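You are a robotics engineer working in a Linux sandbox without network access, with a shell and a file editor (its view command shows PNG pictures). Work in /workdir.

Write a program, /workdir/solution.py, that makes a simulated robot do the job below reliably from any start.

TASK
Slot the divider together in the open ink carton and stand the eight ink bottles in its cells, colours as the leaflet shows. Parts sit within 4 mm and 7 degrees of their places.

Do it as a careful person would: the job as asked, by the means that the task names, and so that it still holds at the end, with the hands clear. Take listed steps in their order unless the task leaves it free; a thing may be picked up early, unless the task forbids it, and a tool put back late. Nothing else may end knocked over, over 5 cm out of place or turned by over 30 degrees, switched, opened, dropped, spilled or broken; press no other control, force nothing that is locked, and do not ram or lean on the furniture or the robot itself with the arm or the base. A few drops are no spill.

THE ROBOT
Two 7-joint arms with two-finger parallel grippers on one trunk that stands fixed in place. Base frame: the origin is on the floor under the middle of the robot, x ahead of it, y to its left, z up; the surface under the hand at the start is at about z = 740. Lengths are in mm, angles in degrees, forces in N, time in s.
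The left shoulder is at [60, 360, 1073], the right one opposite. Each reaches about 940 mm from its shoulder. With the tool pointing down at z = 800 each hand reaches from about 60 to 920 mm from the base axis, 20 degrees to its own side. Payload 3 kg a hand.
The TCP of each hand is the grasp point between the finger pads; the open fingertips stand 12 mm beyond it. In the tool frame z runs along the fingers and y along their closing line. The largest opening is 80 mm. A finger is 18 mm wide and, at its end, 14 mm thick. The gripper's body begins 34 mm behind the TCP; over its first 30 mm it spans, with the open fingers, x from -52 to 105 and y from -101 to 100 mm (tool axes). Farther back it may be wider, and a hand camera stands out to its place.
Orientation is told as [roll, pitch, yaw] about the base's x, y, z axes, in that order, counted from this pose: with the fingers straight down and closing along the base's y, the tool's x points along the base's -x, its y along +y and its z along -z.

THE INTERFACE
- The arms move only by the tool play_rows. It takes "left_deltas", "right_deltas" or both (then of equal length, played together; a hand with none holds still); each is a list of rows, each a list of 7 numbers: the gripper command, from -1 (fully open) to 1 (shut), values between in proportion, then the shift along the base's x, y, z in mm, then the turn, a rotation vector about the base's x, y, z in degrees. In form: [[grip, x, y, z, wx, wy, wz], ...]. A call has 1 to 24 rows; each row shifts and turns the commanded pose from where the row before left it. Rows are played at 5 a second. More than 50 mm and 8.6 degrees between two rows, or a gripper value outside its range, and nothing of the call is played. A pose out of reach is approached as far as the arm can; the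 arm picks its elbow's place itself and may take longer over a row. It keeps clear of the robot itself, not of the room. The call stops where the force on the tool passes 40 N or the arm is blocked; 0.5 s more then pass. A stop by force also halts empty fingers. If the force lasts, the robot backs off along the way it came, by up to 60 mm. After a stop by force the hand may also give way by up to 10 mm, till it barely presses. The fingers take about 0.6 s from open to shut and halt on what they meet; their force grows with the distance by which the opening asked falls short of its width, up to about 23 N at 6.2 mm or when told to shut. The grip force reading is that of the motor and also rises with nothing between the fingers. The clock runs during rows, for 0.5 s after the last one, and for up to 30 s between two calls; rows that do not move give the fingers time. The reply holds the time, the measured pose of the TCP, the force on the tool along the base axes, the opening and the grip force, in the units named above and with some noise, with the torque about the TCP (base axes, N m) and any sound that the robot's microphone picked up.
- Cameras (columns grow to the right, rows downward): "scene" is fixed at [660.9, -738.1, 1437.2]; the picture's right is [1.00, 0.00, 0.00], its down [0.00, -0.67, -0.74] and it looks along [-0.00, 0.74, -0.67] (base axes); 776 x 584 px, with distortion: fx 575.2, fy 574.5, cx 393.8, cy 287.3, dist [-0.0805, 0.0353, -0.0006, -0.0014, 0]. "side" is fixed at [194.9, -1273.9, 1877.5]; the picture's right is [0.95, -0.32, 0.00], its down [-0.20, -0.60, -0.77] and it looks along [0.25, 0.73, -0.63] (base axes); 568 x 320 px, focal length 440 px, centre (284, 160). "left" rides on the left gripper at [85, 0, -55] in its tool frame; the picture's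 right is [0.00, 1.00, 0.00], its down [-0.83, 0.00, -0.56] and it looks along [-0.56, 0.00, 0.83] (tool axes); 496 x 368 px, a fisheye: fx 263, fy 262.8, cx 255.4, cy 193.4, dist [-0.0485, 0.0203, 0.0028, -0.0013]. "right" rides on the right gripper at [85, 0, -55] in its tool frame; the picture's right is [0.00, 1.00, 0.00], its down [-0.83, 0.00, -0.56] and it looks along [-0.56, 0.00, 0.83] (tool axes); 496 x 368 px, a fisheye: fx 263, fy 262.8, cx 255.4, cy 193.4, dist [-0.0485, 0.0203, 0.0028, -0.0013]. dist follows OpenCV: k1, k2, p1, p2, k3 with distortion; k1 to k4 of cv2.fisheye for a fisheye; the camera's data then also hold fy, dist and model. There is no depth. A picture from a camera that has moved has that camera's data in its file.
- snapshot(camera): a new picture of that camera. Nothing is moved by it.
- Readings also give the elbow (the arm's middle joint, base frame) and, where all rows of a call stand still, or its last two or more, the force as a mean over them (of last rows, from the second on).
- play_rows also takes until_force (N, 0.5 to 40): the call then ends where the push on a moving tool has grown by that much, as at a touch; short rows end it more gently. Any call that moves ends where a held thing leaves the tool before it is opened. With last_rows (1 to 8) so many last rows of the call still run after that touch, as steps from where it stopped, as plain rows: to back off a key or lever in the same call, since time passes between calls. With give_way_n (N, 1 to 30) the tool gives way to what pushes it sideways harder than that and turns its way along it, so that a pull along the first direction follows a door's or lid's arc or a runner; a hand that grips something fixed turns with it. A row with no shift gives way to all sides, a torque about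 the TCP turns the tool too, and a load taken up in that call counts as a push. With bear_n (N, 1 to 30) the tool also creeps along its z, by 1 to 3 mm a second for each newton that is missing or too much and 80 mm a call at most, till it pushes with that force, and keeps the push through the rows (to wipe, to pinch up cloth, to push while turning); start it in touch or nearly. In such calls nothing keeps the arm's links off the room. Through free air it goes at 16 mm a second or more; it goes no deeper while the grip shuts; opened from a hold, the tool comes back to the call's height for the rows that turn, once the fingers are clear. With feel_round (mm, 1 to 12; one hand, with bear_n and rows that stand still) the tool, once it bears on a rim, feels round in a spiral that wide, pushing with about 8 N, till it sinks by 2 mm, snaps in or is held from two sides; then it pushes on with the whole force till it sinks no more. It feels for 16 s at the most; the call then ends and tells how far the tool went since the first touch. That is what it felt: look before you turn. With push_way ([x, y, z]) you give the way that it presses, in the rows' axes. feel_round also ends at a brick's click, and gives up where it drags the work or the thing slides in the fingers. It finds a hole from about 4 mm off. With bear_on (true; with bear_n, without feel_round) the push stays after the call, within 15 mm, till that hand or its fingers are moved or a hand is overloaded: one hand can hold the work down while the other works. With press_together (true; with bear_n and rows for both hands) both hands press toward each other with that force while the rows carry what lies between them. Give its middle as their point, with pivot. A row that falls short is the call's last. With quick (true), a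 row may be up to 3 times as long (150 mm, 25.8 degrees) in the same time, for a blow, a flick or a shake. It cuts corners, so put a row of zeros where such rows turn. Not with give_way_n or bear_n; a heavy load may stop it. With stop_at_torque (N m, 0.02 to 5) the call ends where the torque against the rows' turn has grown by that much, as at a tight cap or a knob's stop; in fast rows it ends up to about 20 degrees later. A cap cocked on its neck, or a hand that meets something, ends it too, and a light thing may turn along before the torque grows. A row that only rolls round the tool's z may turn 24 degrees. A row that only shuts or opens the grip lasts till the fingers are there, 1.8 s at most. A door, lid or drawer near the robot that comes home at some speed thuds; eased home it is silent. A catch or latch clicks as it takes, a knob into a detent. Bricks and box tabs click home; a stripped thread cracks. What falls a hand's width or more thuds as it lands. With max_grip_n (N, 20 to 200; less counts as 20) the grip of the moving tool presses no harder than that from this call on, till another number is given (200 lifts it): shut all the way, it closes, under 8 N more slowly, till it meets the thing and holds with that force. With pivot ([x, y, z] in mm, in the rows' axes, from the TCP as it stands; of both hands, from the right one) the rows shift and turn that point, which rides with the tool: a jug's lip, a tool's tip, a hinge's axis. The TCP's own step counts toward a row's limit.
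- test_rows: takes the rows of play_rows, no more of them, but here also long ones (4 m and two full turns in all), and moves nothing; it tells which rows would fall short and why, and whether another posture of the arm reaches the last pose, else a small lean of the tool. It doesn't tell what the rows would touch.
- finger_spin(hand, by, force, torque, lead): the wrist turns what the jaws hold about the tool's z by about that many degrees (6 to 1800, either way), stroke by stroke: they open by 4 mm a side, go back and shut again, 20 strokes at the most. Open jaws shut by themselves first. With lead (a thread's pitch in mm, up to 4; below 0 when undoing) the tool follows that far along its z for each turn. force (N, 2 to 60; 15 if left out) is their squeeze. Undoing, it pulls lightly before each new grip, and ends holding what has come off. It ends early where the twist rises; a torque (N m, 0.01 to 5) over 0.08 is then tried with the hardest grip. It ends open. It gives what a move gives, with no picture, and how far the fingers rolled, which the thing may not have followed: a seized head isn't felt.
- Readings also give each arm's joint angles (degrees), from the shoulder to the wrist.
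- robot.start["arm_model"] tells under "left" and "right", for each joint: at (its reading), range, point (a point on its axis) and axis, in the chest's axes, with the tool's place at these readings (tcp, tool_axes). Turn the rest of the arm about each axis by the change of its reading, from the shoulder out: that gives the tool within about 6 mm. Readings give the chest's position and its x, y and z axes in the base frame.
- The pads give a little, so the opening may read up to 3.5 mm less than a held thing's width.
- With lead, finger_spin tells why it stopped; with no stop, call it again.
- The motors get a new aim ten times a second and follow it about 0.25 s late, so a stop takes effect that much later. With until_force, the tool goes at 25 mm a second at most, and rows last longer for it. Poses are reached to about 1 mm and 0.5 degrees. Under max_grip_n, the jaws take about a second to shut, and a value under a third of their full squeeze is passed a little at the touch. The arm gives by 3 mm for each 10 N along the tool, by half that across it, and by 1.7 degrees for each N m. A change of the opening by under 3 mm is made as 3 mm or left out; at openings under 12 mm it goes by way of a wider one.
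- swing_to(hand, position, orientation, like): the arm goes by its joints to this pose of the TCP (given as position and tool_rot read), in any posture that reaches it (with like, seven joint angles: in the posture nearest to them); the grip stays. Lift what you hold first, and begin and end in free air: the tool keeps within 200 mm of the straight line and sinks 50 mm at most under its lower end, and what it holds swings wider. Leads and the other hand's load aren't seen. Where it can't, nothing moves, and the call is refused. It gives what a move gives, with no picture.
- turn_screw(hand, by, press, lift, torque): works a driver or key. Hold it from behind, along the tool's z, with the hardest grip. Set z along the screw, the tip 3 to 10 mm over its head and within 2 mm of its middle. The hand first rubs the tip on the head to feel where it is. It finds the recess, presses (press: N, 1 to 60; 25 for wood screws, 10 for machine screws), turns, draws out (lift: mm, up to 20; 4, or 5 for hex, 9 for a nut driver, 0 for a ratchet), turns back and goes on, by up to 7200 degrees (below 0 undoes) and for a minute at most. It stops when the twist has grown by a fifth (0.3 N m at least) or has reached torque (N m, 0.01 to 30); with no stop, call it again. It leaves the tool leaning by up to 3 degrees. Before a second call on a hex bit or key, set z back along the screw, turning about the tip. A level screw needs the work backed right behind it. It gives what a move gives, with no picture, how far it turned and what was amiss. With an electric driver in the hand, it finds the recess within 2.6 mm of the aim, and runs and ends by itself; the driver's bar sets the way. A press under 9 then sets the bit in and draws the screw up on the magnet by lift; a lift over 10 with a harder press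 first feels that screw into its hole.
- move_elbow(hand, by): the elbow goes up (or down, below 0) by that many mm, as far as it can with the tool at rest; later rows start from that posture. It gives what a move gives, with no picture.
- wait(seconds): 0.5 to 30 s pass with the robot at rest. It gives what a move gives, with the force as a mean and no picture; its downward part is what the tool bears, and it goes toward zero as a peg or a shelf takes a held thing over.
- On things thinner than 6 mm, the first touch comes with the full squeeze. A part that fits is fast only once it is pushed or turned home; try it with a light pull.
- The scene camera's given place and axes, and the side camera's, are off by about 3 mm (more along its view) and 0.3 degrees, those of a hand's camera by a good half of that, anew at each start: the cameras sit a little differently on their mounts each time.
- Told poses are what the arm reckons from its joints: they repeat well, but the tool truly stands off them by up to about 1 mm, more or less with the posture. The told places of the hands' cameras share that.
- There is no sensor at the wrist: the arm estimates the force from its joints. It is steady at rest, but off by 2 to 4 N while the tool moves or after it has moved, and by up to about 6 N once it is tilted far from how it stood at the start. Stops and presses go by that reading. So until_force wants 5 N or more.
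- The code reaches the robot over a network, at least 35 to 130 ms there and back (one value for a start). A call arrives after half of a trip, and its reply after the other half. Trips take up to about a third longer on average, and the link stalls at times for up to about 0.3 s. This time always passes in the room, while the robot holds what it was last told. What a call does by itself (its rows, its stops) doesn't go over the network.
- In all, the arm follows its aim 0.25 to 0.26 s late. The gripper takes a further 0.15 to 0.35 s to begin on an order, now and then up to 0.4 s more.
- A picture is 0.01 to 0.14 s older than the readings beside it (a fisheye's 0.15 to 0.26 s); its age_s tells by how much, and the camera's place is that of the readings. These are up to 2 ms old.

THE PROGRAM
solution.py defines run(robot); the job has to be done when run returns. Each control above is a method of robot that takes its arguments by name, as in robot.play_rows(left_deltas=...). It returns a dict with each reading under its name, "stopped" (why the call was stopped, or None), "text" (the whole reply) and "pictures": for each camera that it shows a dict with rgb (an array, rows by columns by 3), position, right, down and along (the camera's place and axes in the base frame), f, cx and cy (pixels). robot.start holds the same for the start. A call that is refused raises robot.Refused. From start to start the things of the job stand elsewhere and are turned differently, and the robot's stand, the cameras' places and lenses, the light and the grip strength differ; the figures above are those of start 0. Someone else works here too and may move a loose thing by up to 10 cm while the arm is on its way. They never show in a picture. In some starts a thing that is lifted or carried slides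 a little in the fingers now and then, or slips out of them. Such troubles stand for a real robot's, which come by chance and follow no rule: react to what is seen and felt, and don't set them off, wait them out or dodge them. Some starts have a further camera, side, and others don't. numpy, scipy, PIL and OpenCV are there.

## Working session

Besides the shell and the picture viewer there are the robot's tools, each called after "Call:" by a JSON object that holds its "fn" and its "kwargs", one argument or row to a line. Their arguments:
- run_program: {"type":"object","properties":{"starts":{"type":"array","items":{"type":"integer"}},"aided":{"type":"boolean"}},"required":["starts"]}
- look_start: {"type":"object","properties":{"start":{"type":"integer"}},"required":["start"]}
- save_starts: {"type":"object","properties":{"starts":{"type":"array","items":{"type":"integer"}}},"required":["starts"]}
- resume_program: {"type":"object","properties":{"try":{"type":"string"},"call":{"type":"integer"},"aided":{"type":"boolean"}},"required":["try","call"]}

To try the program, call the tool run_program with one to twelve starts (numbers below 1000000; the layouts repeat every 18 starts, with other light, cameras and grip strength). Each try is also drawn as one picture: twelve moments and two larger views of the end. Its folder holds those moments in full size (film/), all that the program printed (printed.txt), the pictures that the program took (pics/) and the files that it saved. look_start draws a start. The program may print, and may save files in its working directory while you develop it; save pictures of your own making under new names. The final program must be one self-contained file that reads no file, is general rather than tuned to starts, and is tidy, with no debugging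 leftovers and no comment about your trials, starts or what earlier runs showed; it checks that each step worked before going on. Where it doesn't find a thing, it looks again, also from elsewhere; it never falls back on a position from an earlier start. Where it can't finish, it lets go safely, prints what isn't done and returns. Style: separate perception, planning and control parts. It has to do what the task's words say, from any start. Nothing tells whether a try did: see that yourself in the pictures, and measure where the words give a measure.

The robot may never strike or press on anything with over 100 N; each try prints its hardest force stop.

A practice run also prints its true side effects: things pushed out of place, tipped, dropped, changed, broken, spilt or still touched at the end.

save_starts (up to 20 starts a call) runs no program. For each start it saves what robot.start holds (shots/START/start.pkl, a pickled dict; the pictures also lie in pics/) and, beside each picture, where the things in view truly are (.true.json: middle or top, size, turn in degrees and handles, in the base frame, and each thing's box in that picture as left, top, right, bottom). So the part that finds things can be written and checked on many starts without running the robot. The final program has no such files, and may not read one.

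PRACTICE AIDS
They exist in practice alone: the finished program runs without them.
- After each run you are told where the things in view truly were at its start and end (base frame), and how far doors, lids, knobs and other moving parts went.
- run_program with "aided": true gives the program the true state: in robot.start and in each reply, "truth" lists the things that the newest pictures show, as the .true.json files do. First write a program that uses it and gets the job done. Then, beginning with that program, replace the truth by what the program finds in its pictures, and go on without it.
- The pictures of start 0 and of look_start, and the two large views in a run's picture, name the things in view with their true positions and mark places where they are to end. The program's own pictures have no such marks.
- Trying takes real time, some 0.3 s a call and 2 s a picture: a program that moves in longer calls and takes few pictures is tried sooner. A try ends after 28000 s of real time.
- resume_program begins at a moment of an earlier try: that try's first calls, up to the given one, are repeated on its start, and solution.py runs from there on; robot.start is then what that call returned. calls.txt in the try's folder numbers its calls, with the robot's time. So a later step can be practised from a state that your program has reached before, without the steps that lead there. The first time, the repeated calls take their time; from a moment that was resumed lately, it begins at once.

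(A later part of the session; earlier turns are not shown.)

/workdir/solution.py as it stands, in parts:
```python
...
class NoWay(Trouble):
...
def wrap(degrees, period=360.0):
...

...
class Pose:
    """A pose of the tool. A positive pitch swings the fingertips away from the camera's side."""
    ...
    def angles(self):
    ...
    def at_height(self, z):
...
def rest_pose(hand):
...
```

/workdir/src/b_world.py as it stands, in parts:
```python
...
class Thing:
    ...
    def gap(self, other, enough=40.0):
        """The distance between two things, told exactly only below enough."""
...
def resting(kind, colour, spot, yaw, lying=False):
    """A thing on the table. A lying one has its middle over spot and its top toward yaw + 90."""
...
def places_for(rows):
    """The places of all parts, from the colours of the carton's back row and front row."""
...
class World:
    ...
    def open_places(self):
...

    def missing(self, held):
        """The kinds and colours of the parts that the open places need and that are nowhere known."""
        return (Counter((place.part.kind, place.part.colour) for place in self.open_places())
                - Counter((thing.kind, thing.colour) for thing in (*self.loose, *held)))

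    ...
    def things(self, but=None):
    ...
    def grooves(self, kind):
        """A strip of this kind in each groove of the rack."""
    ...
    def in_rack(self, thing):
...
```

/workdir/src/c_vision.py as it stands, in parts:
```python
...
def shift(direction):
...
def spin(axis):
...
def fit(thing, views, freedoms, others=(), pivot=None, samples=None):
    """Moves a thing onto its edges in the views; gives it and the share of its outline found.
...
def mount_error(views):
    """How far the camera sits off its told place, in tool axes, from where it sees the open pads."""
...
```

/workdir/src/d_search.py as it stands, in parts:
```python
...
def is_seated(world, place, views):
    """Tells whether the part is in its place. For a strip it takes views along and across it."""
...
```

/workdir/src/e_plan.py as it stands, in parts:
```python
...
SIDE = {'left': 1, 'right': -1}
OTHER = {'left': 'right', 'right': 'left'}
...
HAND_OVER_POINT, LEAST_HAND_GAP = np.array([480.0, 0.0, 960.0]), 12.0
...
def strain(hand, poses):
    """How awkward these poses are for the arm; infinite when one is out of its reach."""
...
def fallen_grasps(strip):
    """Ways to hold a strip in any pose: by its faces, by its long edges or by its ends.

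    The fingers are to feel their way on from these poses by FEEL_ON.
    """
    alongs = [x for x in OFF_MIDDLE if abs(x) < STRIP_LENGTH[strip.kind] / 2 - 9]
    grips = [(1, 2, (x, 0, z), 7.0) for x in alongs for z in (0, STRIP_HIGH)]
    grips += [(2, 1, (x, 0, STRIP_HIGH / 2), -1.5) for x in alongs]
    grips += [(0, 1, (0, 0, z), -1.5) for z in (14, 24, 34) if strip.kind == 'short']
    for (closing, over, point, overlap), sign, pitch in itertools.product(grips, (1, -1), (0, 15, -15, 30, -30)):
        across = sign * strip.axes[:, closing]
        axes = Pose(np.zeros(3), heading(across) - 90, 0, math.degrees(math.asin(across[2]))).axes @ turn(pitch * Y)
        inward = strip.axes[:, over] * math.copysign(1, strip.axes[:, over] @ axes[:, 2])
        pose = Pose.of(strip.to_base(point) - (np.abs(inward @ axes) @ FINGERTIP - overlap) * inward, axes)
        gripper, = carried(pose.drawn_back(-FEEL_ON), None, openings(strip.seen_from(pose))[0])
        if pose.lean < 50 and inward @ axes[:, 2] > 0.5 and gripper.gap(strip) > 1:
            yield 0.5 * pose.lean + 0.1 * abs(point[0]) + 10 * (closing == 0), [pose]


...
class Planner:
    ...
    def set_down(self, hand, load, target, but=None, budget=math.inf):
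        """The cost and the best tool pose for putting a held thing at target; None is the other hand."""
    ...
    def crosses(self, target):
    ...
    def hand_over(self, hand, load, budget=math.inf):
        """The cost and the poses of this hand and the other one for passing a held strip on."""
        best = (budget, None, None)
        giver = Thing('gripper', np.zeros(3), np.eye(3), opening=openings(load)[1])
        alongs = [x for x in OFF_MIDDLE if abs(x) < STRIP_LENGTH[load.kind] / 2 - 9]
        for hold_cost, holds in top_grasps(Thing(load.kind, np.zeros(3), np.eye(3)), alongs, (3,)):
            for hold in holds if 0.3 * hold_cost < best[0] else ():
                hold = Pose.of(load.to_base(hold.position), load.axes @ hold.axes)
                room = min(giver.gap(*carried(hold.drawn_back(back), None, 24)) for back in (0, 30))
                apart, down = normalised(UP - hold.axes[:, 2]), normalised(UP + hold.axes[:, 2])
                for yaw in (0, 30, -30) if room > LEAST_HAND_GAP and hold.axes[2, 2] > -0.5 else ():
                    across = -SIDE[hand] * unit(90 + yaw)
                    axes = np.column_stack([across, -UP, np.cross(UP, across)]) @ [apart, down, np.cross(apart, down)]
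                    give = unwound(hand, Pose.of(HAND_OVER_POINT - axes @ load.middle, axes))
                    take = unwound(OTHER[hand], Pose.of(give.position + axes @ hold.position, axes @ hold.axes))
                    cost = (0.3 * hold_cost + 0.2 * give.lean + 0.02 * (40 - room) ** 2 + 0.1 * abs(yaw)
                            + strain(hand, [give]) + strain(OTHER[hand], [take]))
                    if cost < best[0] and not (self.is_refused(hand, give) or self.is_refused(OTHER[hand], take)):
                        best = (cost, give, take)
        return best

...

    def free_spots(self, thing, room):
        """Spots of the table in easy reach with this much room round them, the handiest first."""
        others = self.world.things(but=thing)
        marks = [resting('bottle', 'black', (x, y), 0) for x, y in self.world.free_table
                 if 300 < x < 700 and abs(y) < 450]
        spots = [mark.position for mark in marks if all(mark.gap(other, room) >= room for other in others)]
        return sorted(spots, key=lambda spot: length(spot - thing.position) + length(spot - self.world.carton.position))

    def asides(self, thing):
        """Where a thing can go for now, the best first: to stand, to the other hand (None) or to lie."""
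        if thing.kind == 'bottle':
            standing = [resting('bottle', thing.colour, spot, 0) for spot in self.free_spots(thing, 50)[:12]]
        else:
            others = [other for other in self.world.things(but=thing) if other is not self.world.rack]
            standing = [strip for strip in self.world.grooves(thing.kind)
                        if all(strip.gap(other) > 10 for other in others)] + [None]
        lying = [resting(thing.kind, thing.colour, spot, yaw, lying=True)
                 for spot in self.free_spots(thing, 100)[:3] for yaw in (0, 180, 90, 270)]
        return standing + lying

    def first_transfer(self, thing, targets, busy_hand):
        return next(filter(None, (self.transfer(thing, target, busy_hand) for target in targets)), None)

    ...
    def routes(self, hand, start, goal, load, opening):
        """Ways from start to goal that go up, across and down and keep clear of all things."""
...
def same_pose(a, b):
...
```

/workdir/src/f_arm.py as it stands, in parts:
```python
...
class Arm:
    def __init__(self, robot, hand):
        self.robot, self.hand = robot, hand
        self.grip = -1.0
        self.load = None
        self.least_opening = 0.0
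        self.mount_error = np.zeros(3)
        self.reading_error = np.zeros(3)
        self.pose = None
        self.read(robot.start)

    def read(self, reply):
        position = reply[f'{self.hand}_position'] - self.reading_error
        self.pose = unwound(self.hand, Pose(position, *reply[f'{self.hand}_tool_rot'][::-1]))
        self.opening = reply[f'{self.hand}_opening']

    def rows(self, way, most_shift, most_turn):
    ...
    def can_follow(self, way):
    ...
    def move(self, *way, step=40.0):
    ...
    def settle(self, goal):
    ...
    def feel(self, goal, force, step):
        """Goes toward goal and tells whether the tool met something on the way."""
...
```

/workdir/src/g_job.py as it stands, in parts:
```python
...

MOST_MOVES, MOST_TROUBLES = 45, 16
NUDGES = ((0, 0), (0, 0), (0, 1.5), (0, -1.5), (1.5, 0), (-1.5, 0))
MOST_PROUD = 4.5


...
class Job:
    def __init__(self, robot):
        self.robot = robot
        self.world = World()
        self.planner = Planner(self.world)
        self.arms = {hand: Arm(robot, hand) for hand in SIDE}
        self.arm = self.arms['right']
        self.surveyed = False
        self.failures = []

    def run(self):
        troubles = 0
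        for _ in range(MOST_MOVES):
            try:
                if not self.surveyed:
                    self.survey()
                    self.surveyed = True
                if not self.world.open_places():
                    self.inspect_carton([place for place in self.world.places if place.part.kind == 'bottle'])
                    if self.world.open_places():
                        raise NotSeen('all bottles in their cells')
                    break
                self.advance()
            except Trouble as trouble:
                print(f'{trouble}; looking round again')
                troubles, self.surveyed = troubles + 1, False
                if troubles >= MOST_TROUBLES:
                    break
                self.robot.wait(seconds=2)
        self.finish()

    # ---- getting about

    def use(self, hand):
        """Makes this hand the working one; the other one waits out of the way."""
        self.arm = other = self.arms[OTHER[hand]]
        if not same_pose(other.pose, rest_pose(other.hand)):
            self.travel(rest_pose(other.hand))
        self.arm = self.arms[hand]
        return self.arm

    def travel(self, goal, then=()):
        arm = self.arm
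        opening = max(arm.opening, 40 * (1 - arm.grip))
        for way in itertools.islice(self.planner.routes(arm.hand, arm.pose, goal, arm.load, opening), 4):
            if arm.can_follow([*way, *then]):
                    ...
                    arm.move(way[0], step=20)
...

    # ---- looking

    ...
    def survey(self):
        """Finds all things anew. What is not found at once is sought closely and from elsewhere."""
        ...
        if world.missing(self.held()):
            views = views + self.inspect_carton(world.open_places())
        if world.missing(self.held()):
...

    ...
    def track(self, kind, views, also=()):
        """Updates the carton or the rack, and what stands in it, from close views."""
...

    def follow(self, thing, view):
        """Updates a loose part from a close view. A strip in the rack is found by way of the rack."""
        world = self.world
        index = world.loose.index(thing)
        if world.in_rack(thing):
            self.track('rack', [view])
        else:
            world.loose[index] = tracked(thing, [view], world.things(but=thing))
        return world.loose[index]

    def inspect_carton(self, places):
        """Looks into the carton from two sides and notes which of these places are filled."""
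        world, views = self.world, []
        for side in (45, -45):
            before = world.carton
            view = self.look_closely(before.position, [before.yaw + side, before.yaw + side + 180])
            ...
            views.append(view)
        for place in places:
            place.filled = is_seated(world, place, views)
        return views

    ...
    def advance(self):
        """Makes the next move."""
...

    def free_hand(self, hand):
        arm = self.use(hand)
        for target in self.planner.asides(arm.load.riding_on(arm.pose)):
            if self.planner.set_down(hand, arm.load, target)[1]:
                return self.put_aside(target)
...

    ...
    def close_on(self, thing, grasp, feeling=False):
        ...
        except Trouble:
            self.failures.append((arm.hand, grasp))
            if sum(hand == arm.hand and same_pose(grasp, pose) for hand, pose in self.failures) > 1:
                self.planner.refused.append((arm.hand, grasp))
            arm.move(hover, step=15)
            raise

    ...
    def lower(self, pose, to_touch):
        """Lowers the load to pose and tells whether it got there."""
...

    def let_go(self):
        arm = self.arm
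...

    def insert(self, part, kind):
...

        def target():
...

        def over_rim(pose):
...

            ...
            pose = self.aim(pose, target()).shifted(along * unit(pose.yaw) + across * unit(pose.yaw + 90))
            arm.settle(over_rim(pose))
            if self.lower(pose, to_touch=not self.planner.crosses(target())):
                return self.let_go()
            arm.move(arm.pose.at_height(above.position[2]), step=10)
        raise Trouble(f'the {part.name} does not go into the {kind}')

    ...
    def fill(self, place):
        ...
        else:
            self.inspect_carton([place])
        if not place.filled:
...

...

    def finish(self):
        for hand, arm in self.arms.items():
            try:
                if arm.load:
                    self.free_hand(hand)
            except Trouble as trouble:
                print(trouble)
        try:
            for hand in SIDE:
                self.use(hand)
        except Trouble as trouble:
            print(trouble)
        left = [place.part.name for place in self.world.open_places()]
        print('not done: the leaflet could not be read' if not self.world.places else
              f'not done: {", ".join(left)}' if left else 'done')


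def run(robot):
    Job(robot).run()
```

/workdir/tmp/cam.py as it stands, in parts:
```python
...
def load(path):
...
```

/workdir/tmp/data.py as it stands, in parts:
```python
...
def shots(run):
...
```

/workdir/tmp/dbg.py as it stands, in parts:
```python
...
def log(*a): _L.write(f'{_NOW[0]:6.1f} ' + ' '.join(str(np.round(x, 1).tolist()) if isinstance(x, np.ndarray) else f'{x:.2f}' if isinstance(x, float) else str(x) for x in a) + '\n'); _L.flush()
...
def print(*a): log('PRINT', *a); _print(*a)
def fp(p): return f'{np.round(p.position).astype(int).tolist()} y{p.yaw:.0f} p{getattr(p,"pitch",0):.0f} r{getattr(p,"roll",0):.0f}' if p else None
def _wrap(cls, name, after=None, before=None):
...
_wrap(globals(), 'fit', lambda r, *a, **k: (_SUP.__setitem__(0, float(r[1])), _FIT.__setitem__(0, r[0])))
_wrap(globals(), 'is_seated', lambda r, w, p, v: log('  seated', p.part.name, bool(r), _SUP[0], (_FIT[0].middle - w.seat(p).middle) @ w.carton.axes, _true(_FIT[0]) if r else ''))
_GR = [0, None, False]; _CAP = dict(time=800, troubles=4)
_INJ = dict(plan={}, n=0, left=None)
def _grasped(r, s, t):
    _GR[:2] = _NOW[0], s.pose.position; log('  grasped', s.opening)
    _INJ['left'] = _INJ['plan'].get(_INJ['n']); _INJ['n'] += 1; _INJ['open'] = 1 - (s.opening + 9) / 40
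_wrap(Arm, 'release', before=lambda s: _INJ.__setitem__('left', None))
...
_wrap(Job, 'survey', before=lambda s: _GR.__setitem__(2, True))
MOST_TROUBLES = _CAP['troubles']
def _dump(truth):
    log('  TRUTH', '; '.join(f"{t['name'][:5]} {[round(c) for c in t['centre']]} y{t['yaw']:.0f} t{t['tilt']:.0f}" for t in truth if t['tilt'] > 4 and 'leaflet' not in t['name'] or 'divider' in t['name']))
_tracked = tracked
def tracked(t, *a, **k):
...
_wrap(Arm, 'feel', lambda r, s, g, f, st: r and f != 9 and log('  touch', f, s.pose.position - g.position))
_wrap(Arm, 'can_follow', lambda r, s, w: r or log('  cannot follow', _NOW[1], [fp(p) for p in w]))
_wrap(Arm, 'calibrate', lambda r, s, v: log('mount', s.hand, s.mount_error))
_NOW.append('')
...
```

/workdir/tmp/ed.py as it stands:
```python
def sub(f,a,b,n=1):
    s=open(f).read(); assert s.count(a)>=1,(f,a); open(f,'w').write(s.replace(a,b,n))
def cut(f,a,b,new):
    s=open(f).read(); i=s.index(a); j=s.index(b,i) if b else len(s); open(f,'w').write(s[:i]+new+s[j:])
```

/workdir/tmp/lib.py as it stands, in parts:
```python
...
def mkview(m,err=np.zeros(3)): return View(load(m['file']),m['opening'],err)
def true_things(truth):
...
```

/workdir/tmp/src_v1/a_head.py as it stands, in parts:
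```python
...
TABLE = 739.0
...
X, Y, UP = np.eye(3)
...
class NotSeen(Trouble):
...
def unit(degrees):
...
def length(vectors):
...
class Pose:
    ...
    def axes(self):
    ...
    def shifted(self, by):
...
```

```bash
cd /workdir; PYTHONPATH=tmp python3 - <<'E'
from ed import *
f='src/f_arm.py'
sub(f,"""        self.pose = None
        self.read(robot.start)
""","""        self.read(robot.start)
        self.start_joints = self.joints
""")
sub(f,"""        self.opening = reply[f'{self.hand}_opening']
""","""        self.opening, self.joints = reply[f'{self.hand}_opening'], np.array(reply[f'{self.hand}_joint angles'])

    @property
    def is_twisted(self):
        return np.abs(self.joints - self.start_joints)[[0, 2, 4]].max() > 70

    def untwist(self):
        \"\"\"Takes the posture of the start again. The tool swings out widely and comes back.\"\"\"
        try:
            self.read(self.robot.swing_to(hand=self.hand, position=(self.pose.position + self.reading_error).tolist(),
                                          orientation=wrap(self.pose.angles[::-1]).tolist(),
                                          like=self.start_joints.tolist()))
        except self.robot.Refused as refusal:
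            raise NoWay(self.hand) from refusal
""")
E
cat src/[a-z]_*.py > solution.py; cat >> solution.py <<'E'
def run(robot):
    a=Arm(robot,'left'); P=lambda x,y,z,w:Pose(np.array([x,y,z],float),w)
    a.start_joints=np.array([19.04, -4.33, 4.88, 120.49, 0.4, 63.78, 23.74])
    way=[P(684,120,881,-51),P(684,120,792,-51),P(684,120,890,-51),P(473,-113,890,-42),P(473,-113,804,-42)]
    w=[a.pose.at_height(950),rest_pose('left')]
    print(a.is_twisted,a.can_follow(w)); a.move(*w); print(a.joints,a.is_twisted, robot.wait(seconds=.5)['time'])
    a.untwist(); print(a.joints,a.pose,a.is_twisted, robot.wait(seconds=.5)['time'],a.can_follow(way))
    a.move(P(500,400,1000,0)); print(a.pose)
E
```

```text
(no output)
```

Call:
{"fn": "resume_program", "kwargs": {
  "try": "017_start37",
  "call": 214
}}

```text
start 37: the program ran to its end; ended at 294 s after 8 calls; force stops 0; side effects: none; picture: runs/022_start37/film.png
truly, at the start (base frame, mm): open ink carton middle [473.0, -111.0, 767.0], turned 48.0 degrees; long divider strip middle [763.0, 183.0, 772.0], turned -51.0 degrees; short divider strip middle [646.0, 89.0, 772.0], turned -51.0 degrees; short divider strip middle [685.0, 120.0, 772.0], turned -51.0 degrees; short divider strip middle [724.0, 152.0, 772.0], turned -51.0 degrees; black stencil ink bottle middle [769.0, -101.0, 783.0], turned -67.0 degrees; black stencil ink bottle middle [689.0, -394.0, 783.0], turned -158.0 degrees; blue stencil ink bottle middle [638.0, -245.0, 783.0], turned -8.0 degrees; blue stencil ink bottle middle [745.0, -183.0, 783.0], turned 90.0 degrees; red stencil ink bottle middle [650.0, -31.0, 783.0], turned -136.0 degrees; red stencil ink bottle middle [625.0, -105.0, 783.0], turned -161.0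 degrees; green stencil ink bottle middle [622.0, -398.0, 783.0], turned -37.0 degrees; green stencil ink bottle middle [671.0, -177.0, 783.0], turned 25.0 degrees; strip rack middle [705.0, 136.0, 751.0], turned -51.0 degrees
truly, at the end (base frame, mm): open ink carton middle [473.0, -111.0, 767.0], turned 48.0 degrees; long divider strip middle [473.0, -111.0, 768.0], turned -132.0 degrees; short divider strip middle [764.0, 183.0, 772.0], turned 129.0 degrees; short divider strip middle [685.0, 120.0, 772.0], turned -51.0 degrees; short divider strip middle [724.0, 152.0, 772.0], turned -51.0 degrees; black stencil ink bottle middle [769.0, -101.0, 783.0], turned -67.0 degrees; black stencil ink bottle middle [689.0, -394.0, 783.0], turned -158.0 degrees; blue stencil ink bottle middle [638.0, -245.0, 783.0], turned -8.0 degrees; blue stencil ink bottle middle [745.0, -183.0, 783.0], turned 90.0 degrees; red stencil ink bottle middle [650.0, -31.0, 783.0], turned -136.0 degrees; red stencil ink bottle middle [625.0, -105.0, 783.0], turned -161.0 degrees; green stencil ink bottle middle [622.0, -398.0, 783.0], turned -37.0 degrees; green stencil ink bottle middle [671.0, -177.0, 783.0], turned 25.0 degrees; strip rack middle [705.0, 136.0, 751.0], turned -51.0 degrees
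True True
[ 35.2 -49.7 -59.  145.5 -43.1  71.9  24.6] False 288.6
[ -5.3 -27.2 -24.4 148.7 -12.6  56.9  -0.3] Pose(position=array([ 400.6,  559.6, 1040.7]), yaw=20.1, pitch=-0.2, roll=-0.4) False 291.7 True
Pose(position=array([500. , 399.5, 999.4]), yaw=0.4000000000000057, pitch=0.5, roll=0.0)
```

```bash
cd /workdir; PYTHONPATH=tmp python3 - <<'E'
from ed import *
f='src/e_plan.py'
sub(f,"10 * (closing == 0)","25 * (closing == 0)")
sub(f,"""        best = (budget, None, None)
        giver =""","""        best = (budget, None, None)
        away_from_rack = SIDE[hand] * self.world.rack.position[1] > 0
        giver =""")
sub(f,"""                            + strain(hand, [give]) + strain(OTHER[hand], [take]))""",
"""                            + 40 * away_from_rack + strain(hand, [give]) + strain(OTHER[hand], [take]))""")
cut(f,"    def free_spots(","    def first_transfer(",'''    def free_spots(self, thing, room):
        """Spots of the table with this much room round them, first those that both hands reach easily."""
        others = self.world.things(but=thing)
        marks = [resting('bottle', 'black', (x, y), 0) for x, y in self.world.free_table
                 if 300 < x < 700 and abs(y) < 450]
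        spots = [mark.position for mark in marks if all(mark.gap(other, room) >= room for other in others)]
        return sorted(spots, key=lambda spot: length(spot - HAND_OVER_POINT))

    def asides(self, thing):
        """Where a thing can go for now, the best first; None stands for the other hand."""
        spots = self.free_spots(thing, 100)[:3] or self.free_spots(thing, 60)[:3]
        if thing.kind == 'bottle':
            standing = [resting('bottle', thing.colour, spot, 0) for spot in self.free_spots(thing, 50)[:12]]
        else:
            others = [other for other in self.world.things(but=thing) if other is not self.world.rack]
            standing = [strip for strip in self.world.grooves(thing.kind)
                        if all(strip.gap(other) > 10 for other in others)]
            standing += [None] + [resting(thing.kind, thing.colour, spot, yaw) for spot in spots for yaw in (-45, 45)]
        return standing + [resting(thing.kind, thing.colour, spot, yaw, lying=True)
                           for spot in spots for yaw in (0, 180, 90, 270)]

''')
f='src/g_job.py'
sub(f,"        self.failures = []\n","")
sub(f,"""            self.failures.append((arm.hand, grasp))
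            if sum(hand == arm.hand and same_pose(grasp, pose) for hand, pose in self.failures) > 1:
                self.planner.refused.append((arm.hand, grasp))
""","""            self.planner.refused.append((arm.hand, grasp))
""")
cut(f,"    def travel(","    # ---- looking",'''    def go(self, goal, then=()):
        """Goes to goal if there is a clear way after which the arm can go on through then."""
        arm = self.arm
        opening = max(arm.opening, 40 * (1 - arm.grip))
        for way in itertools.islice(self.planner.routes(arm.hand, arm.pose, goal, arm.load, opening), 4):
            if arm.can_follow([*way, *then]):
                if way[0].position[2] > arm.pose.position[2] + 5:
                    arm.move(way[0], step=20)
                arm.move(*way[1:])
                return True
        return False

    def travel(self, goal, then=()):
        arm = self.arm
        if self.go(goal, then):
            return
        if arm.is_twisted and self.go(rest_pose(arm.hand)):
            arm.untwist()
            if self.go(goal, then):
                return
        raise NoWay(arm.hand)

''')
cut(f,"    def follow(","    def inspect_carton(",'''    def follow(self, thing, view):
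        """Finds a loose part again in a close view. A strip in the rack is found by way of the rack.

        One view places a fallen strip less well than the survey did, so it only has to be there.
        """
        world = self.world
        index = world.loose.index(thing)
        if world.in_rack(thing):
            self.track('rack', [view])
        else:
            seen = tracked(thing, [view], world.things(but=thing))
            world.loose[index] = seen if thing.kind == 'bottle' else thing
        return world.loose[index]

''')
sub(f,"""            arm.settle(over_rim(pose))
            if self.lower(pose, to_touch=not self.planner.crosses(target())):
                return self.let_go()
""","""            crossing = self.planner.crosses(target())
            if crossing and not any(place.filled and place.part.kind == 'short' for place in world.places):
                entered = self.straddle(over_rim(pose))
            else:
                arm.settle(over_rim(pose))
                entered = True
            if entered and self.lower(pose, to_touch=not crossing):
                return self.let_go()
""")
sub(f,"""    def let_go(self):""",'''    def straddle(self, above):
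        """Slides a short strip to its slot astride the long one, which cannot tip over like that."""
        arm, aside = self.arm, 8 * unit(above.yaw + 90)
        astride = above.shifted(-ASTRIDE * UP)
        arm.settle(above.shifted(aside))
        return not (arm.feel(astride.shifted(aside), 9, 4) or arm.feel(astride, 9, 2))

    def let_go(self):''')
sub(f,"MOST_PROUD = 4.5\n","ASTRIDE, MOST_PROUD = 27.0, 4.5\n")
E
sed -n 1,12p tmp/data.py; ls runs | grep ^012 | tr '\n' ' '; python3 - <<'E'
import json
m=json.load(open('/workdir/runs/012_start3/meta.json')); print([x['tag'] for x in m][:34])
E
```

```text
import json,glob,sys
sys.path.insert(0,'/workdir/tmp')
from cam import load
def shots(run):
    m=json.load(open(run+'/meta.json')); f=[p for p in sorted(glob.glob(run+'/pics/*.png')) if '/000_' not in p]
    assert len(f)==len(m),(len(f),len(m))
    for a,b in zip(m,f): a['file']=b
    return m
012_start0 012_start10 012_start12 012_start13 012_start14 012_start15 012_start16 012_start17 012_start3 012_start5 012_start6 012_start9 ['look_round', 'look_round', 'look_round', 'look_round', 'look_round', 'look_round', 'take', 'look_past_load', 'look_past_load', 'look_closely', 'look_closely', 'take', 'look_past_load', 'look_past_load', 'look_closely', 'look_closely', 'take', 'look_past_load', 'look_past_load', 'look_closely', 'look_closely', 'take', 'look_past_load', 'look_past_load', 'look_closely', 'look_closely', 'take', 'look_past_load', 'look_past_load', 'fill', 'take', 'look_past_load', 'look_past_load', 'fill']
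```

```bash
cd /workdir; cat > tmp/ev22.py <<'E'
from lib import *
import re
for st in (0,3,5,6,14,16,9,12):
    m=shots(f'/workdir/runs/012_start{st}')
    err={h:mount_error([mkview(x) for x in m[:6] if x['cam']==h]) for h in ('left','right')}
    idx=[i for i,x in enumerate(m) if x['tag']=='look_closely']
    out=[]
    for a,b in zip(idx[::2],idx[1::2]):
        if b!=a+1: continue
        T=true_things(m[b]['truth']); w=World(); w.carton=[t for t in T if t.kind=='carton'][0]
        w.places=places_for([['red']*4]*2)
        for p in w.places: p.filled=any(t.kind==p.part.kind and length(t.middle-w.seat(p).middle)<6 for t in T)
        if any(p.filled for p in w.places[4:]): continue
        views=[]
        for i in (a,b):
            v=mkview(m[i],err[m[i]['cam']]); before=w.carton; w.carton=tracked(before,[v],w.things(but=before))
            for e in views: e.eye=e.eye+w.carton.position-before.position
            views.append(v)
        r=[]
        for p in w.places[:4]:
            seat=w.seat(p); others=[t for t in w.things() if length(t.middle-seat.middle)>1 or t.kind!=seat.kind]
            seen,s=fit(seat,views,[(shift(seat.axes[:,1]),1.5),(spin(UP),3)],others,seat.middle)
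            r.append(f"{'+' if p.filled else '-'}{s*100:.0f}")
        out.append(' '.join(r))
    print(st,' | '.join(out))
E
cd tmp; python3 ev22.py
```

```text
0 +72 -16 -20 -6 | +64 +71 -20 -8 | +71 +69 +77 -8 | +66 +72 +63 +69 | +71 +76 +68 +68 | +72 +79 +67 +71 | +72 +76 +68 +71
3 +57 -14 -15 -12 | +64 +68 -15 -10 | +67 +66 -14 +68 | +66 +64 +70 +69
5 +63 -17 -19 -10 | +65 +71 -19 -12 | +68 +72 -17 +73 | +71 +61 -14 +62 | +72 +72 +67 +71
6 +68 -16 -15 -12 | +67 +68 -13 -13 | +74 +72 -14 +70 | +70 +72 +71 +70
14 +61 -14 -12 -16 | +69 +78 -10 -15 | +63 +76 +73 -16 | +68 +79 +77 -17 | +67 +75 +76 -18 | +65 +77 +77 +75
16 +65 -17 -18 -8 | +69 +70 -18 -8 | +71 +75 -16 +71 | +66 +68 -10 +68 | +72 +72 +67 +70 | +69 +72 +65 +68
9 +66 -14 -9 -17 | +75 +71 -8 -19 | +70 +70 +66 -17 | +69 +66 +69 -14 | +69 +78 +75 +75
12 +50 -17 -12 -15 | +63 +67 -13 -15 | +64 +67 -13 +63 | +63 +67 +62 +65
```

```bash
cd /workdir; PYTHONPATH=tmp python3 - <<'E'
from ed import *
f='src/g_job.py'
cut(f,"    def run(self):","    # ---- getting about",'''    def run(self):
        world, troubles = self.world, 0
        for _ in range(MOST_MOVES):
            try:
                if not self.surveyed:
                    self.survey()
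                    self.surveyed = True
                to_do = len(world.open_places())
                if not to_do:
                    self.inspect_carton()
                    if world.open_places():
                        raise NotSeen('all bottles in their cells')
                    break
                self.advance()
                if len(world.open_places()) < to_do:
                    troubles = 0
            except Trouble as trouble:
                print(f'{trouble}; looking round again')
                troubles, self.surveyed = troubles + 1, False
                if troubles >= MOST_TROUBLES_IN_A_ROW:
                    break
                self.robot.wait(seconds=2)
        self.finish()

''')
sub(f,"MOST_MOVES, MOST_TROUBLES = 45, 16","MOST_MOVES, MOST_TROUBLES_IN_A_ROW = 60, 8")
sub(f,"self.inspect_carton(world.open_places())","self.inspect_carton()")
sub(f,'''    def inspect_carton(self, places):
        """Looks into the carton from two sides and notes which of these places are filled."""''','''    def inspect_carton(self):
        """Looks into the carton from two sides and notes which places are filled. Bottles hide the strips."""''')
sub(f,"""        for place in places:
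            place.filled = is_seated(world, place, views)
""","""        for place in world.places:
            if place.part.kind == 'bottle' or not world.has_seated('bottle'):
                place.filled = is_seated(world, place, views)
""")
sub(f,"self.inspect_carton([place])","self.inspect_carton()")
sub(f,"not any(place.filled and place.part.kind == 'short' for place in world.places)","not world.has_seated('short')")
cut(f,"    def finish(self):","def run(robot):",'''    def finish(self):
        """Puts down what the hands hold, takes them clear and tells what is left to do."""
        for hand, arm in self.arms.items():
            try:
                if arm.load:
                    self.free_hand(hand, may_pass=False)
            except Trouble as trouble:
                print(trouble)
        try:
            for arm in self.arms.values():
                if arm.load:
                    self.arm = arm
                    arm.feel(arm.pose.at_height(TABLE), 6, 3)
                    self.let_go()
            for hand in SIDE:
                self.use(hand)
        except Trouble as trouble:
            print(trouble)
        left = [place.part.name for place in self.world.open_places()]
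        print('not done: the leaflet could not be read' if not self.world.places else
              f'not done: {", ".join(left)}' if left else 'done')


''')
sub(f,"""    def free_hand(self, hand):""","""    def free_hand(self, hand, may_pass=True):""")
sub(f,"""            if self.planner.set_down(hand, arm.load, target)[1]:""","""            if (target or may_pass) and self.planner.set_down(hand, arm.load, target)[1]:""")
f='src/b_world.py'
sub(f,"""    def missing(self, held):""","""    def has_seated(self, kind):
        return any(place.filled and place.part.kind == kind for place in self.places)

    def missing(self, held):""")
f='tmp/dbg.py'
sub(f,"MOST_TROUBLES = _CAP['troubles']","MOST_TROUBLES_IN_A_ROW = 4")
sub(f,"lambda r, w, p, v: log('  seated'","lambda r, w, p, v: (bool(r) != p.filled) and log('  seated'")
sub(f,"lambda r, s, w: r or log('  cannot follow', _NOW[1], [fp(p) for p in w])","lambda r, s, w: r or log('  cannot follow', _NOW[1][:110], fp(w[-1]))")
sub(f,"_wrap(Arm, 'calibrate'","_wrap(Arm, 'untwist', lambda r, s: log('  untwisted', s.hand))\n_wrap(Arm, 'calibrate'")
sub(f,"""_INJ['left'] = _INJ['plan'].get(_INJ['n']);""","""_INJ['left'] = _INJ['plan'](_INJ['n'], t) if callable(_INJ['plan']) else _INJ['plan'].get(_INJ['n']);""")
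sub(f,"""or 'divider' in t['name']))""","""or 'divider' in t['name'] and _CAP.get('strips', 1) or 'bottle' in t['name'] and t['centre'][2] > 790))""")
E
cat > tmp/x6.py <<'E'

def _setup(robot):
    global places_for, MOST_TROUBLES_IN_A_ROW
    MOST_TROUBLES_IN_A_ROW = 5; _CAP['time'] = 1000; _CAP['strips'] = 0
    rng = np.random.default_rng(int(abs(robot.start['left_position'][0] * 100 + robot.start['right_position'][1] * 7)))
    old = places_for
    places_for = lambda rows: old(rows)[4:]
    last = [False]
    def plan(n, t):
        last[0] = not last[0] and t.upright
        if last[0]:
            row = int(rng.integers(1, 11)); log('  inject', row); return row
    _INJ['plan'] = plan
E
tmp/mk.sh tmp/dbg.py tmp/x6.py
```

```text
1925 solution.py
```

Call:
{"fn": "run_program", "kwargs": {
  "starts": [0,3,7,10,14,17],
  "aided": true
}}

```text
start 0: the program ran to its end; ended at 991 s after 738 calls; force stops 0; side effects: none; picture: runs/023_start0/film.png
truly, at the start (base frame, mm): open ink carton middle [765.0, -24.0, 767.0], turned -1.0 degrees; long divider strip middle [679.0, 244.0, 772.0], turned -76.0 degrees; short divider strip middle [533.0, 207.0, 772.0], turned -76.0 degrees; short divider strip middle [582.0, 220.0, 772.0], turned -76.0 degrees; short divider strip middle [630.0, 232.0, 772.0], turned -76.0 degrees; black stencil ink bottle middle [693.0, -120.0, 783.0], turned 127.0 degrees; black stencil ink bottle middle [721.0, -358.0, 783.0], turned 25.0 degrees; blue stencil ink bottle middle [835.0, -258.0, 783.0], turned 118.0 degrees; blue stencil ink bottle middle [539.0, -132.0, 783.0], turned -143.0 degrees; red stencil ink bottle middle [628.0, 16.0, 783.0], turned 112.0 degrees; red stencil ink bottle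 middle [568.0, -399.0, 783.0], turned 51.0 degrees; green stencil ink bottle middle [658.0, -209.0, 783.0], turned -62.0 degrees; green stencil ink bottle middle [788.0, 66.0, 783.0], turned -59.0 degrees; strip rack middle [606.0, 226.0, 751.0], turned -76.0 degrees
truly, at the end (base frame, mm): open ink carton middle [765.0, -24.0, 767.0], turned -1.0 degrees; long divider strip middle [679.0, 244.0, 772.0], turned -76.0 degrees; short divider strip middle [533.0, 207.0, 772.0], turned -76.0 degrees; short divider strip middle [582.0, 220.0, 772.0], turned -76.0 degrees; short divider strip middle [630.0, 232.0, 772.0], turned -76.0 degrees; black stencil ink bottle middle [746.0, -44.0, 787.0], turned 156.0 degrees; black stencil ink bottle middle [824.0, -5.0, 787.0], turned -141.0 degrees; blue stencil ink bottle middle [705.0, -42.0, 787.0], turned 175.0 degrees; blue stencil ink bottle middle [785.0, -5.0, 787.0], turned -110.0 degrees; red stencil ink bottle middle [746.0, -4.0, 787.0], turned 124.0 degrees; red stencil ink bottle middle [825.0, -45.0, 787.0], turned 98.0 degrees; green stencil ink bottle middle [706.0, -4.0, 787.0], turned 85.0 degrees; green stencil ink bottle middle [786.0, -44.0, 787.0], turned -76.0 degrees
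the green bottle slipped out of the right hand; looking round again
the green bottle slipped out of the left hand; looking round again
the red bottle slipped out of the right hand; looking round again
the blue bottle slipped out of the right hand; looking round again
the blue bottle slipped out of the right hand; looking round again
the black bottle slipped out of the right hand; looking round again
cannot see the black bottle in its place; looking round again
the blue bottle slipped out of the right hand; looking round again
the black bottle slipped out of the right hand; looking round again
the green bottle slipped out of the left hand; looking round again
the red bottle slipped out of the right hand; looking round again
done

start 3: the program ran to its end; ended at 1002 s after 782 calls; force stops 0; side effects: none; picture: runs/023_start3/film.png
truly, at the start (base frame, mm): open ink carton middle [560.0, -27.0, 767.0], turned 20.0 degrees; long divider strip middle [618.0, 306.0, 772.0], turned -73.0 degrees; short divider strip middle [474.0, 262.0, 772.0], turned -73.0 degrees; short divider strip middle [522.0, 276.0, 772.0], turned -73.0 degrees; short divider strip middle [570.0, 291.0, 772.0], turned -73.0 degrees; black stencil ink bottle middle [632.0, -412.0, 783.0], turned 126.0 degrees; black stencil ink bottle middle [466.0, -214.0, 783.0], turned -134.0 degrees; blue stencil ink bottle middle [560.0, -132.0, 783.0], turned 164.0 degrees; blue stencil ink bottle middle [446.0, -139.0, 783.0], turned -122.0 degrees; red stencil ink bottle middle [759.0, -23.0, 783.0], turned -139.0 degrees; red stencil ink bottle middle [720.0, -105.0, 783.0], turned -117.0 degrees; green stencil ink bottle middle [775.0, -304.0, 783.0], turned 97.0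 degrees; green stencil ink bottle middle [350.0, -161.0, 783.0], turned -115.0 degrees; strip rack middle [546.0, 284.0, 751.0], turned -73.0 degrees; ink pack leaflet middle [912.0, -29.0, 873.0], turned -90.0 degrees
truly, at the end (base frame, mm): open ink carton middle [560.0, -26.0, 767.0], turned 20.0 degrees; long divider strip middle [618.0, 306.0, 772.0], turned -73.0 degrees; short divider strip middle [474.0, 262.0, 772.0], turned -73.0 degrees; short divider strip middle [522.0, 276.0, 772.0], turned -73.0 degrees; short divider strip middle [570.0, 291.0, 772.0], turned -73.0 degrees; black stencil ink bottle middle [511.0, -66.0, 787.0], turned 161.0 degrees; black stencil ink bottle middle [575.0, 0.0, 787.0], turned -84.0 degrees; blue stencil ink bottle middle [610.0, 13.0, 787.0], turned -132.0 degrees; blue stencil ink bottle middle [547.0, -52.0, 787.0], turned -117.0 degrees; red stencil ink bottle middle [585.0, -39.0, 787.0], turned -135.0 degrees; red stencil ink bottle middle [504.0, -31.0, 787.0], turned -26.0 degrees; green stencil ink bottle middle [542.0, -11.0, 787.0], turned 48.0 degrees; green stencil ink bottle middle [623.0, -25.0, 787.0], turned -111.0 degrees; strip rack middle [546.0, 284.0, 751.0], turned -73.0 degrees
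the green bottle slipped out of the right hand; looking round again
the red bottle slipped out of the right hand; looking round again
the blue bottle slipped out of the right hand; looking round again
the black bottle slipped out of the right hand; looking round again
the blue bottle slipped out of the right hand; looking round again
the black bottle slipped out of the right hand; looking round again
the green bottle slipped out of the right hand; looking round again
the red bottle slipped out of the right hand; looking round again
the red bottle slipped out of the left hand; looking round again
the green bottle slipped out of the left hand; looking round again
harness time cap

start 7: the program ran to its end; ended at 365 s after 292 calls; force stops 0; side effects: none; picture: runs/023_start7/film.png
truly, at the start (base frame, mm): open ink carton middle [437.0, -46.0, 767.0], turned -92.0 degrees; long divider strip middle [713.0, 259.0, 772.0], turned -94.0 degrees; short divider strip middle [564.0, 269.0, 772.0], turned -94.0 degrees; short divider strip middle [614.0, 266.0, 772.0], turned -94.0 degrees; short divider strip middle [663.0, 262.0, 772.0], turned -94.0 degrees; black stencil ink bottle middle [351.0, -268.0, 783.0], turned -119.0 degrees; black stencil ink bottle middle [608.0, 43.0, 783.0], turned -135.0 degrees; blue stencil ink bottle middle [665.0, -123.0, 783.0], turned -152.0 degrees; blue stencil ink bottle middle [669.0, -202.0, 783.0], turned -142.0 degrees; red stencil ink bottle middle [683.0, -280.0, 783.0], turned -156.0 degrees; red stencil ink bottle middle [810.0, -331.0, 783.0], turned -133.0 degrees; green stencil ink bottle middle [612.0, -472.0, 783.0], turned -48.0 degrees; green stencil ink bottle middle [647.0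, 137.0, 783.0], turned 84.0 degrees; strip rack middle [638.0, 264.0, 751.0], turned -94.0 degrees; ink pack leaflet middle [872.0, 83.0, 873.0], turned -85.0 degrees
truly, at the end (base frame, mm): open ink carton middle [437.0, -46.0, 767.0], turned -92.0 degrees; long divider strip middle [713.0, 259.0, 772.0], turned -94.0 degrees; short divider strip middle [564.0, 269.0, 772.0], turned -94.0 degrees; short divider strip middle [614.0, 266.0, 772.0], turned -94.0 degrees; short divider strip middle [663.0, 262.0, 772.0], turned -94.0 degrees; black stencil ink bottle middle [351.0, -268.0, 783.0], turned -119.0 degrees; black stencil ink bottle middle [608.0, 43.0, 783.0], turned -135.0 degrees; blue stencil ink bottle middle [665.0, -123.0, 783.0], turned -152.0 degrees; blue stencil ink bottle middle [669.0, -202.0, 783.0], turned -142.0 degrees; red stencil ink bottle middle [683.0, -280.0, 783.0], turned -156.0 degrees; red stencil ink bottle middle [840.0, -396.0, 757.0], turned -155.0 degrees; green stencil ink bottle middle [458.0, 13.0, 787.0], turned 10.0 degrees; green stencil ink bottle middle [649.0, 136.0, 783.0], turned 84.0 degrees
the green bottle slipped out of the left hand; looking round again
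the red bottle slipped out of the right hand; looking round again
cannot see the red bottle where it was; looking round again
cannot see the red bottle where it was; looking round again
cannot see the red bottle where it was; looking round again
cannot see the red bottle where it was; looking round again
not done: red bottle, blue bottle, black bottle, blue bottle, black bottle, green bottle, red bottle

start 10: the program ran to its end; ended at 1003 s after 768 calls; force stops 0; side effects: none; picture: runs/023_start10/film.png
truly, at the start (base frame, mm): open ink carton middle [543.0, 102.0, 767.0], turned 115.0 degrees; long divider strip middle [607.0, 347.0, 772.0], turned -86.0 degrees; short divider strip middle [457.0, 338.0, 772.0], turned -86.0 degrees; short divider strip middle [507.0, 341.0, 772.0], turned -86.0 degrees; short divider strip middle [557.0, 344.0, 772.0], turned -86.0 degrees; black stencil ink bottle middle [623.0, -105.0, 783.0], turned 116.0 degrees; black stencil ink bottle middle [736.0, -130.0, 783.0], turned 0.0 degrees; blue stencil ink bottle middle [493.0, -80.0, 783.0], turned -85.0 degrees; blue stencil ink bottle middle [668.0, 228.0, 783.0], turned -31.0 degrees; red stencil ink bottle middle [642.0, -404.0, 783.0], turned 153.0 degrees; red stencil ink bottle middle [538.0, -207.0, 783.0], turned 3.0 degrees; green stencil ink bottle middle [382.0, -275.0, 783.0], turned -107.0 degrees; green stencil ink bottle middle [824.0, -229.0, 783.0], turned -78.0 degrees; strip rack middle [532.0, 343.0, 751.0], turned -86.0 degrees; ink pack leaflet middle [824.0, 125.0, 873.0], turned -95.0 degrees
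truly, at the end (base frame, mm): open ink carton middle [543.0, 102.0, 767.0], turned 115.0 degrees; long divider strip middle [607.0, 347.0, 772.0], turned -86.0 degrees; short divider strip middle [457.0, 338.0, 772.0], turned -86.0 degrees; short divider strip middle [507.0, 341.0, 772.0], turned -86.0 degrees; short divider strip middle [557.0, 344.0, 772.0], turned -86.0 degrees; black stencil ink bottle middle [623.0, -105.0, 783.0], turned 116.0 degrees; black stencil ink bottle middle [587.0, 56.0, 787.0], turned 88.0 degrees; blue stencil ink bottle middle [384.0, 40.0, 757.0], turned 0.0 degrees; blue stencil ink bottle middle [570.0, 93.0, 787.0], turned -64.0 degrees; red stencil ink bottle middle [552.0, 128.0, 787.0], turned -108.0 degrees; red stencil ink bottle middle [542.0, -154.0, 783.0], turned 17.0 degrees; green stencil ink bottle middle [536.0, 164.0, 787.0], turned -67.0 degrees; green stencil ink bottle middle [824.0, -229.0, 783.0], turned -78.0 degrees; strip rack middle [532.0, 343.0, 751.0], turned -86.0 degrees
the green bottle slipped out of the right hand; looking round again
the red bottle slipped out of the right hand; looking round again
the blue bottle slipped out of the right hand; looking round again
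the black bottle slipped out of the right hand; looking round again
the blue bottle slipped out of the right hand; looking round again
the blue bottle slipped out of the right hand; looking round again
harness time cap

start 14: the program ran to its end; ended at 799 s after 615 calls; force stops 0; side effects: none; picture: runs/023_start14/film.png
truly, at the start (base frame, mm): open ink carton middle [645.0, -46.0, 767.0], turned -6.0 degrees; long divider strip middle [589.0, 166.0, 772.0], turned -123.0 degrees; short divider strip middle [463.0, 247.0, 772.0], turned -123.0 degrees; short divider strip middle [505.0, 220.0, 772.0], turned -123.0 degrees; short divider strip middle [547.0, 193.0, 772.0], turned -123.0 degrees; black stencil ink bottle middle [515.0, 42.0, 783.0], turned -95.0 degrees; black stencil ink bottle middle [675.0, -430.0, 783.0], turned -65.0 degrees; blue stencil ink bottle middle [900.0, -301.0, 783.0], turned -110.0 degrees; blue stencil ink bottle middle [592.0, -264.0, 783.0], turned 135.0 degrees; red stencil ink bottle middle [653.0, -528.0, 783.0], turned 12.0 degrees; red stencil ink bottle middle [703.0, -195.0, 783.0], turned 61.0 degrees; green stencil ink bottle middle [577.0, -392.0, 783.0], turned 121.0 degrees; green stencil ink bottle middle [843.0, -414.0, 783.0], turned -100.0 degrees; ink pack leaflet middle [895.0, -31.0, 873.0], turned -91.0 degrees; strip rack middle [526.0, 207.0, 751.0], turned -123.0 degrees
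truly, at the end (base frame, mm): open ink carton middle [645.0, -46.0, 767.0], turned -6.0 degrees; long divider strip middle [589.0, 166.0, 772.0], turned -123.0 degrees; short divider strip middle [463.0, 247.0, 772.0], turned -123.0 degrees; short divider strip middle [505.0, 220.0, 772.0], turned -123.0 degrees; short divider strip middle [547.0, 193.0, 772.0], turned -123.0 degrees; black stencil ink bottle middle [707.0, -32.0, 787.0], turned -85.0 degrees; black stencil ink bottle middle [624.0, -65.0, 787.0], turned -104.0 degrees; blue stencil ink bottle middle [585.0, -60.0, 787.0], turned -85.0 degrees; blue stencil ink bottle middle [666.0, -28.0, 787.0], turned 133.0 degrees; red stencil ink bottle middle [704.0, -72.0, 787.0], turned 66.0 degrees; red stencil ink bottle middle [628.0, -25.0, 787.0], turned 56.0 degrees; green stencil ink bottle middle [588.0, -21.0, 787.0], turned 161.0 degrees; green stencil ink bottle middle [662.0, -68.0, 787.0], turned -62.0 degrees
the green bottle slipped out of the right hand; looking round again
the red bottle slipped out of the right hand; looking round again
the blue bottle slipped out of the right hand; looking round again
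the blue bottle slipped out of the left hand; looking round again
the black bottle slipped out of the right hand; looking round again
the blue bottle slipped out of the right hand; looking round again
the black bottle slipped out of the right hand; looking round again
the green bottle slipped out of the right hand; looking round again
the red bottle slipped out of the right hand; looking round again
done

start 17: the program ran to its end; ended at 711 s after 558 calls; force stops 0; side effects: none; picture: runs/023_start17/film.png
truly, at the start (base frame, mm): open ink carton middle [613.0, -4.0, 767.0], turned -98.0 degrees; long divider strip middle [687.0, 191.0, 772.0], turned -108.0 degrees; short divider strip middle [544.0, 236.0, 772.0], turned -108.0 degrees; short divider strip middle [591.0, 221.0, 772.0], turned -108.0 degrees; short divider strip middle [639.0, 206.0, 772.0], turned -108.0 degrees; black stencil ink bottle middle [705.0, -422.0, 783.0], turned -1.0 degrees; black stencil ink bottle middle [733.0, -95.0, 783.0], turned 120.0 degrees; blue stencil ink bottle middle [664.0, -203.0, 783.0], turned 156.0 degrees; blue stencil ink bottle middle [790.0, -185.0, 783.0], turned 170.0 degrees; red stencil ink bottle middle [649.0, -283.0, 783.0], turned -55.0 degrees; red stencil ink bottle middle [759.0, -294.0, 783.0], turned 151.0 degrees; green stencil ink bottle middle [516.0, -361.0, 783.0], turned 127.0 degrees; green stencil ink bottle middle [815.0, -363.0, 783.0], turned -112.0 degrees; strip rack middle [615.0, 214.0, 751.0], turned -108.0 degrees
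truly, at the end (base frame, mm): open ink carton middle [613.0, -6.0, 767.0], turned -98.0 degrees; long divider strip middle [687.0, 191.0, 772.0], turned -108.0 degrees; short divider strip middle [544.0, 236.0, 772.0], turned -108.0 degrees; short divider strip middle [591.0, 221.0, 772.0], turned -108.0 degrees; short divider strip middle [639.0, 206.0, 772.0], turned -108.0 degrees; black stencil ink bottle middle [623.0, -70.0, 787.0], turned 67.0 degrees; black stencil ink bottle middle [596.0, 16.0, 787.0], turned 140.0 degrees; blue stencil ink bottle middle [601.0, 56.0, 787.0], turned -175.0 degrees; blue stencil ink bottle middle [630.0, -28.0, 787.0], turned -137.0 degrees; red stencil ink bottle middle [586.0, -62.0, 787.0], turned -18.0 degrees; red stencil ink bottle middle [636.0, 11.0, 787.0], turned -141.0 degrees; green stencil ink bottle middle [641.0, 51.0, 787.0], turned 161.0 degrees; green stencil ink bottle middle [592.0, -23.0, 787.0], turned -74.0 degrees
the green bottle slipped out of the right hand; looking round again
the green bottle slipped out of the right hand; looking round again
the green bottle slipped out of the right hand; looking round again
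the red bottle slipped out of the right hand; looking round again
the blue bottle slipped out of the right hand; looking round again
the black bottle slipped out of the right hand; looking round again
the blue bottle slipped out of the right hand; looking round again
the black bottle slipped out of the right hand; looking round again
the green bottle slipped out of the right hand; looking round again
the red bottle slipped out of the right hand; looking round again
done
```

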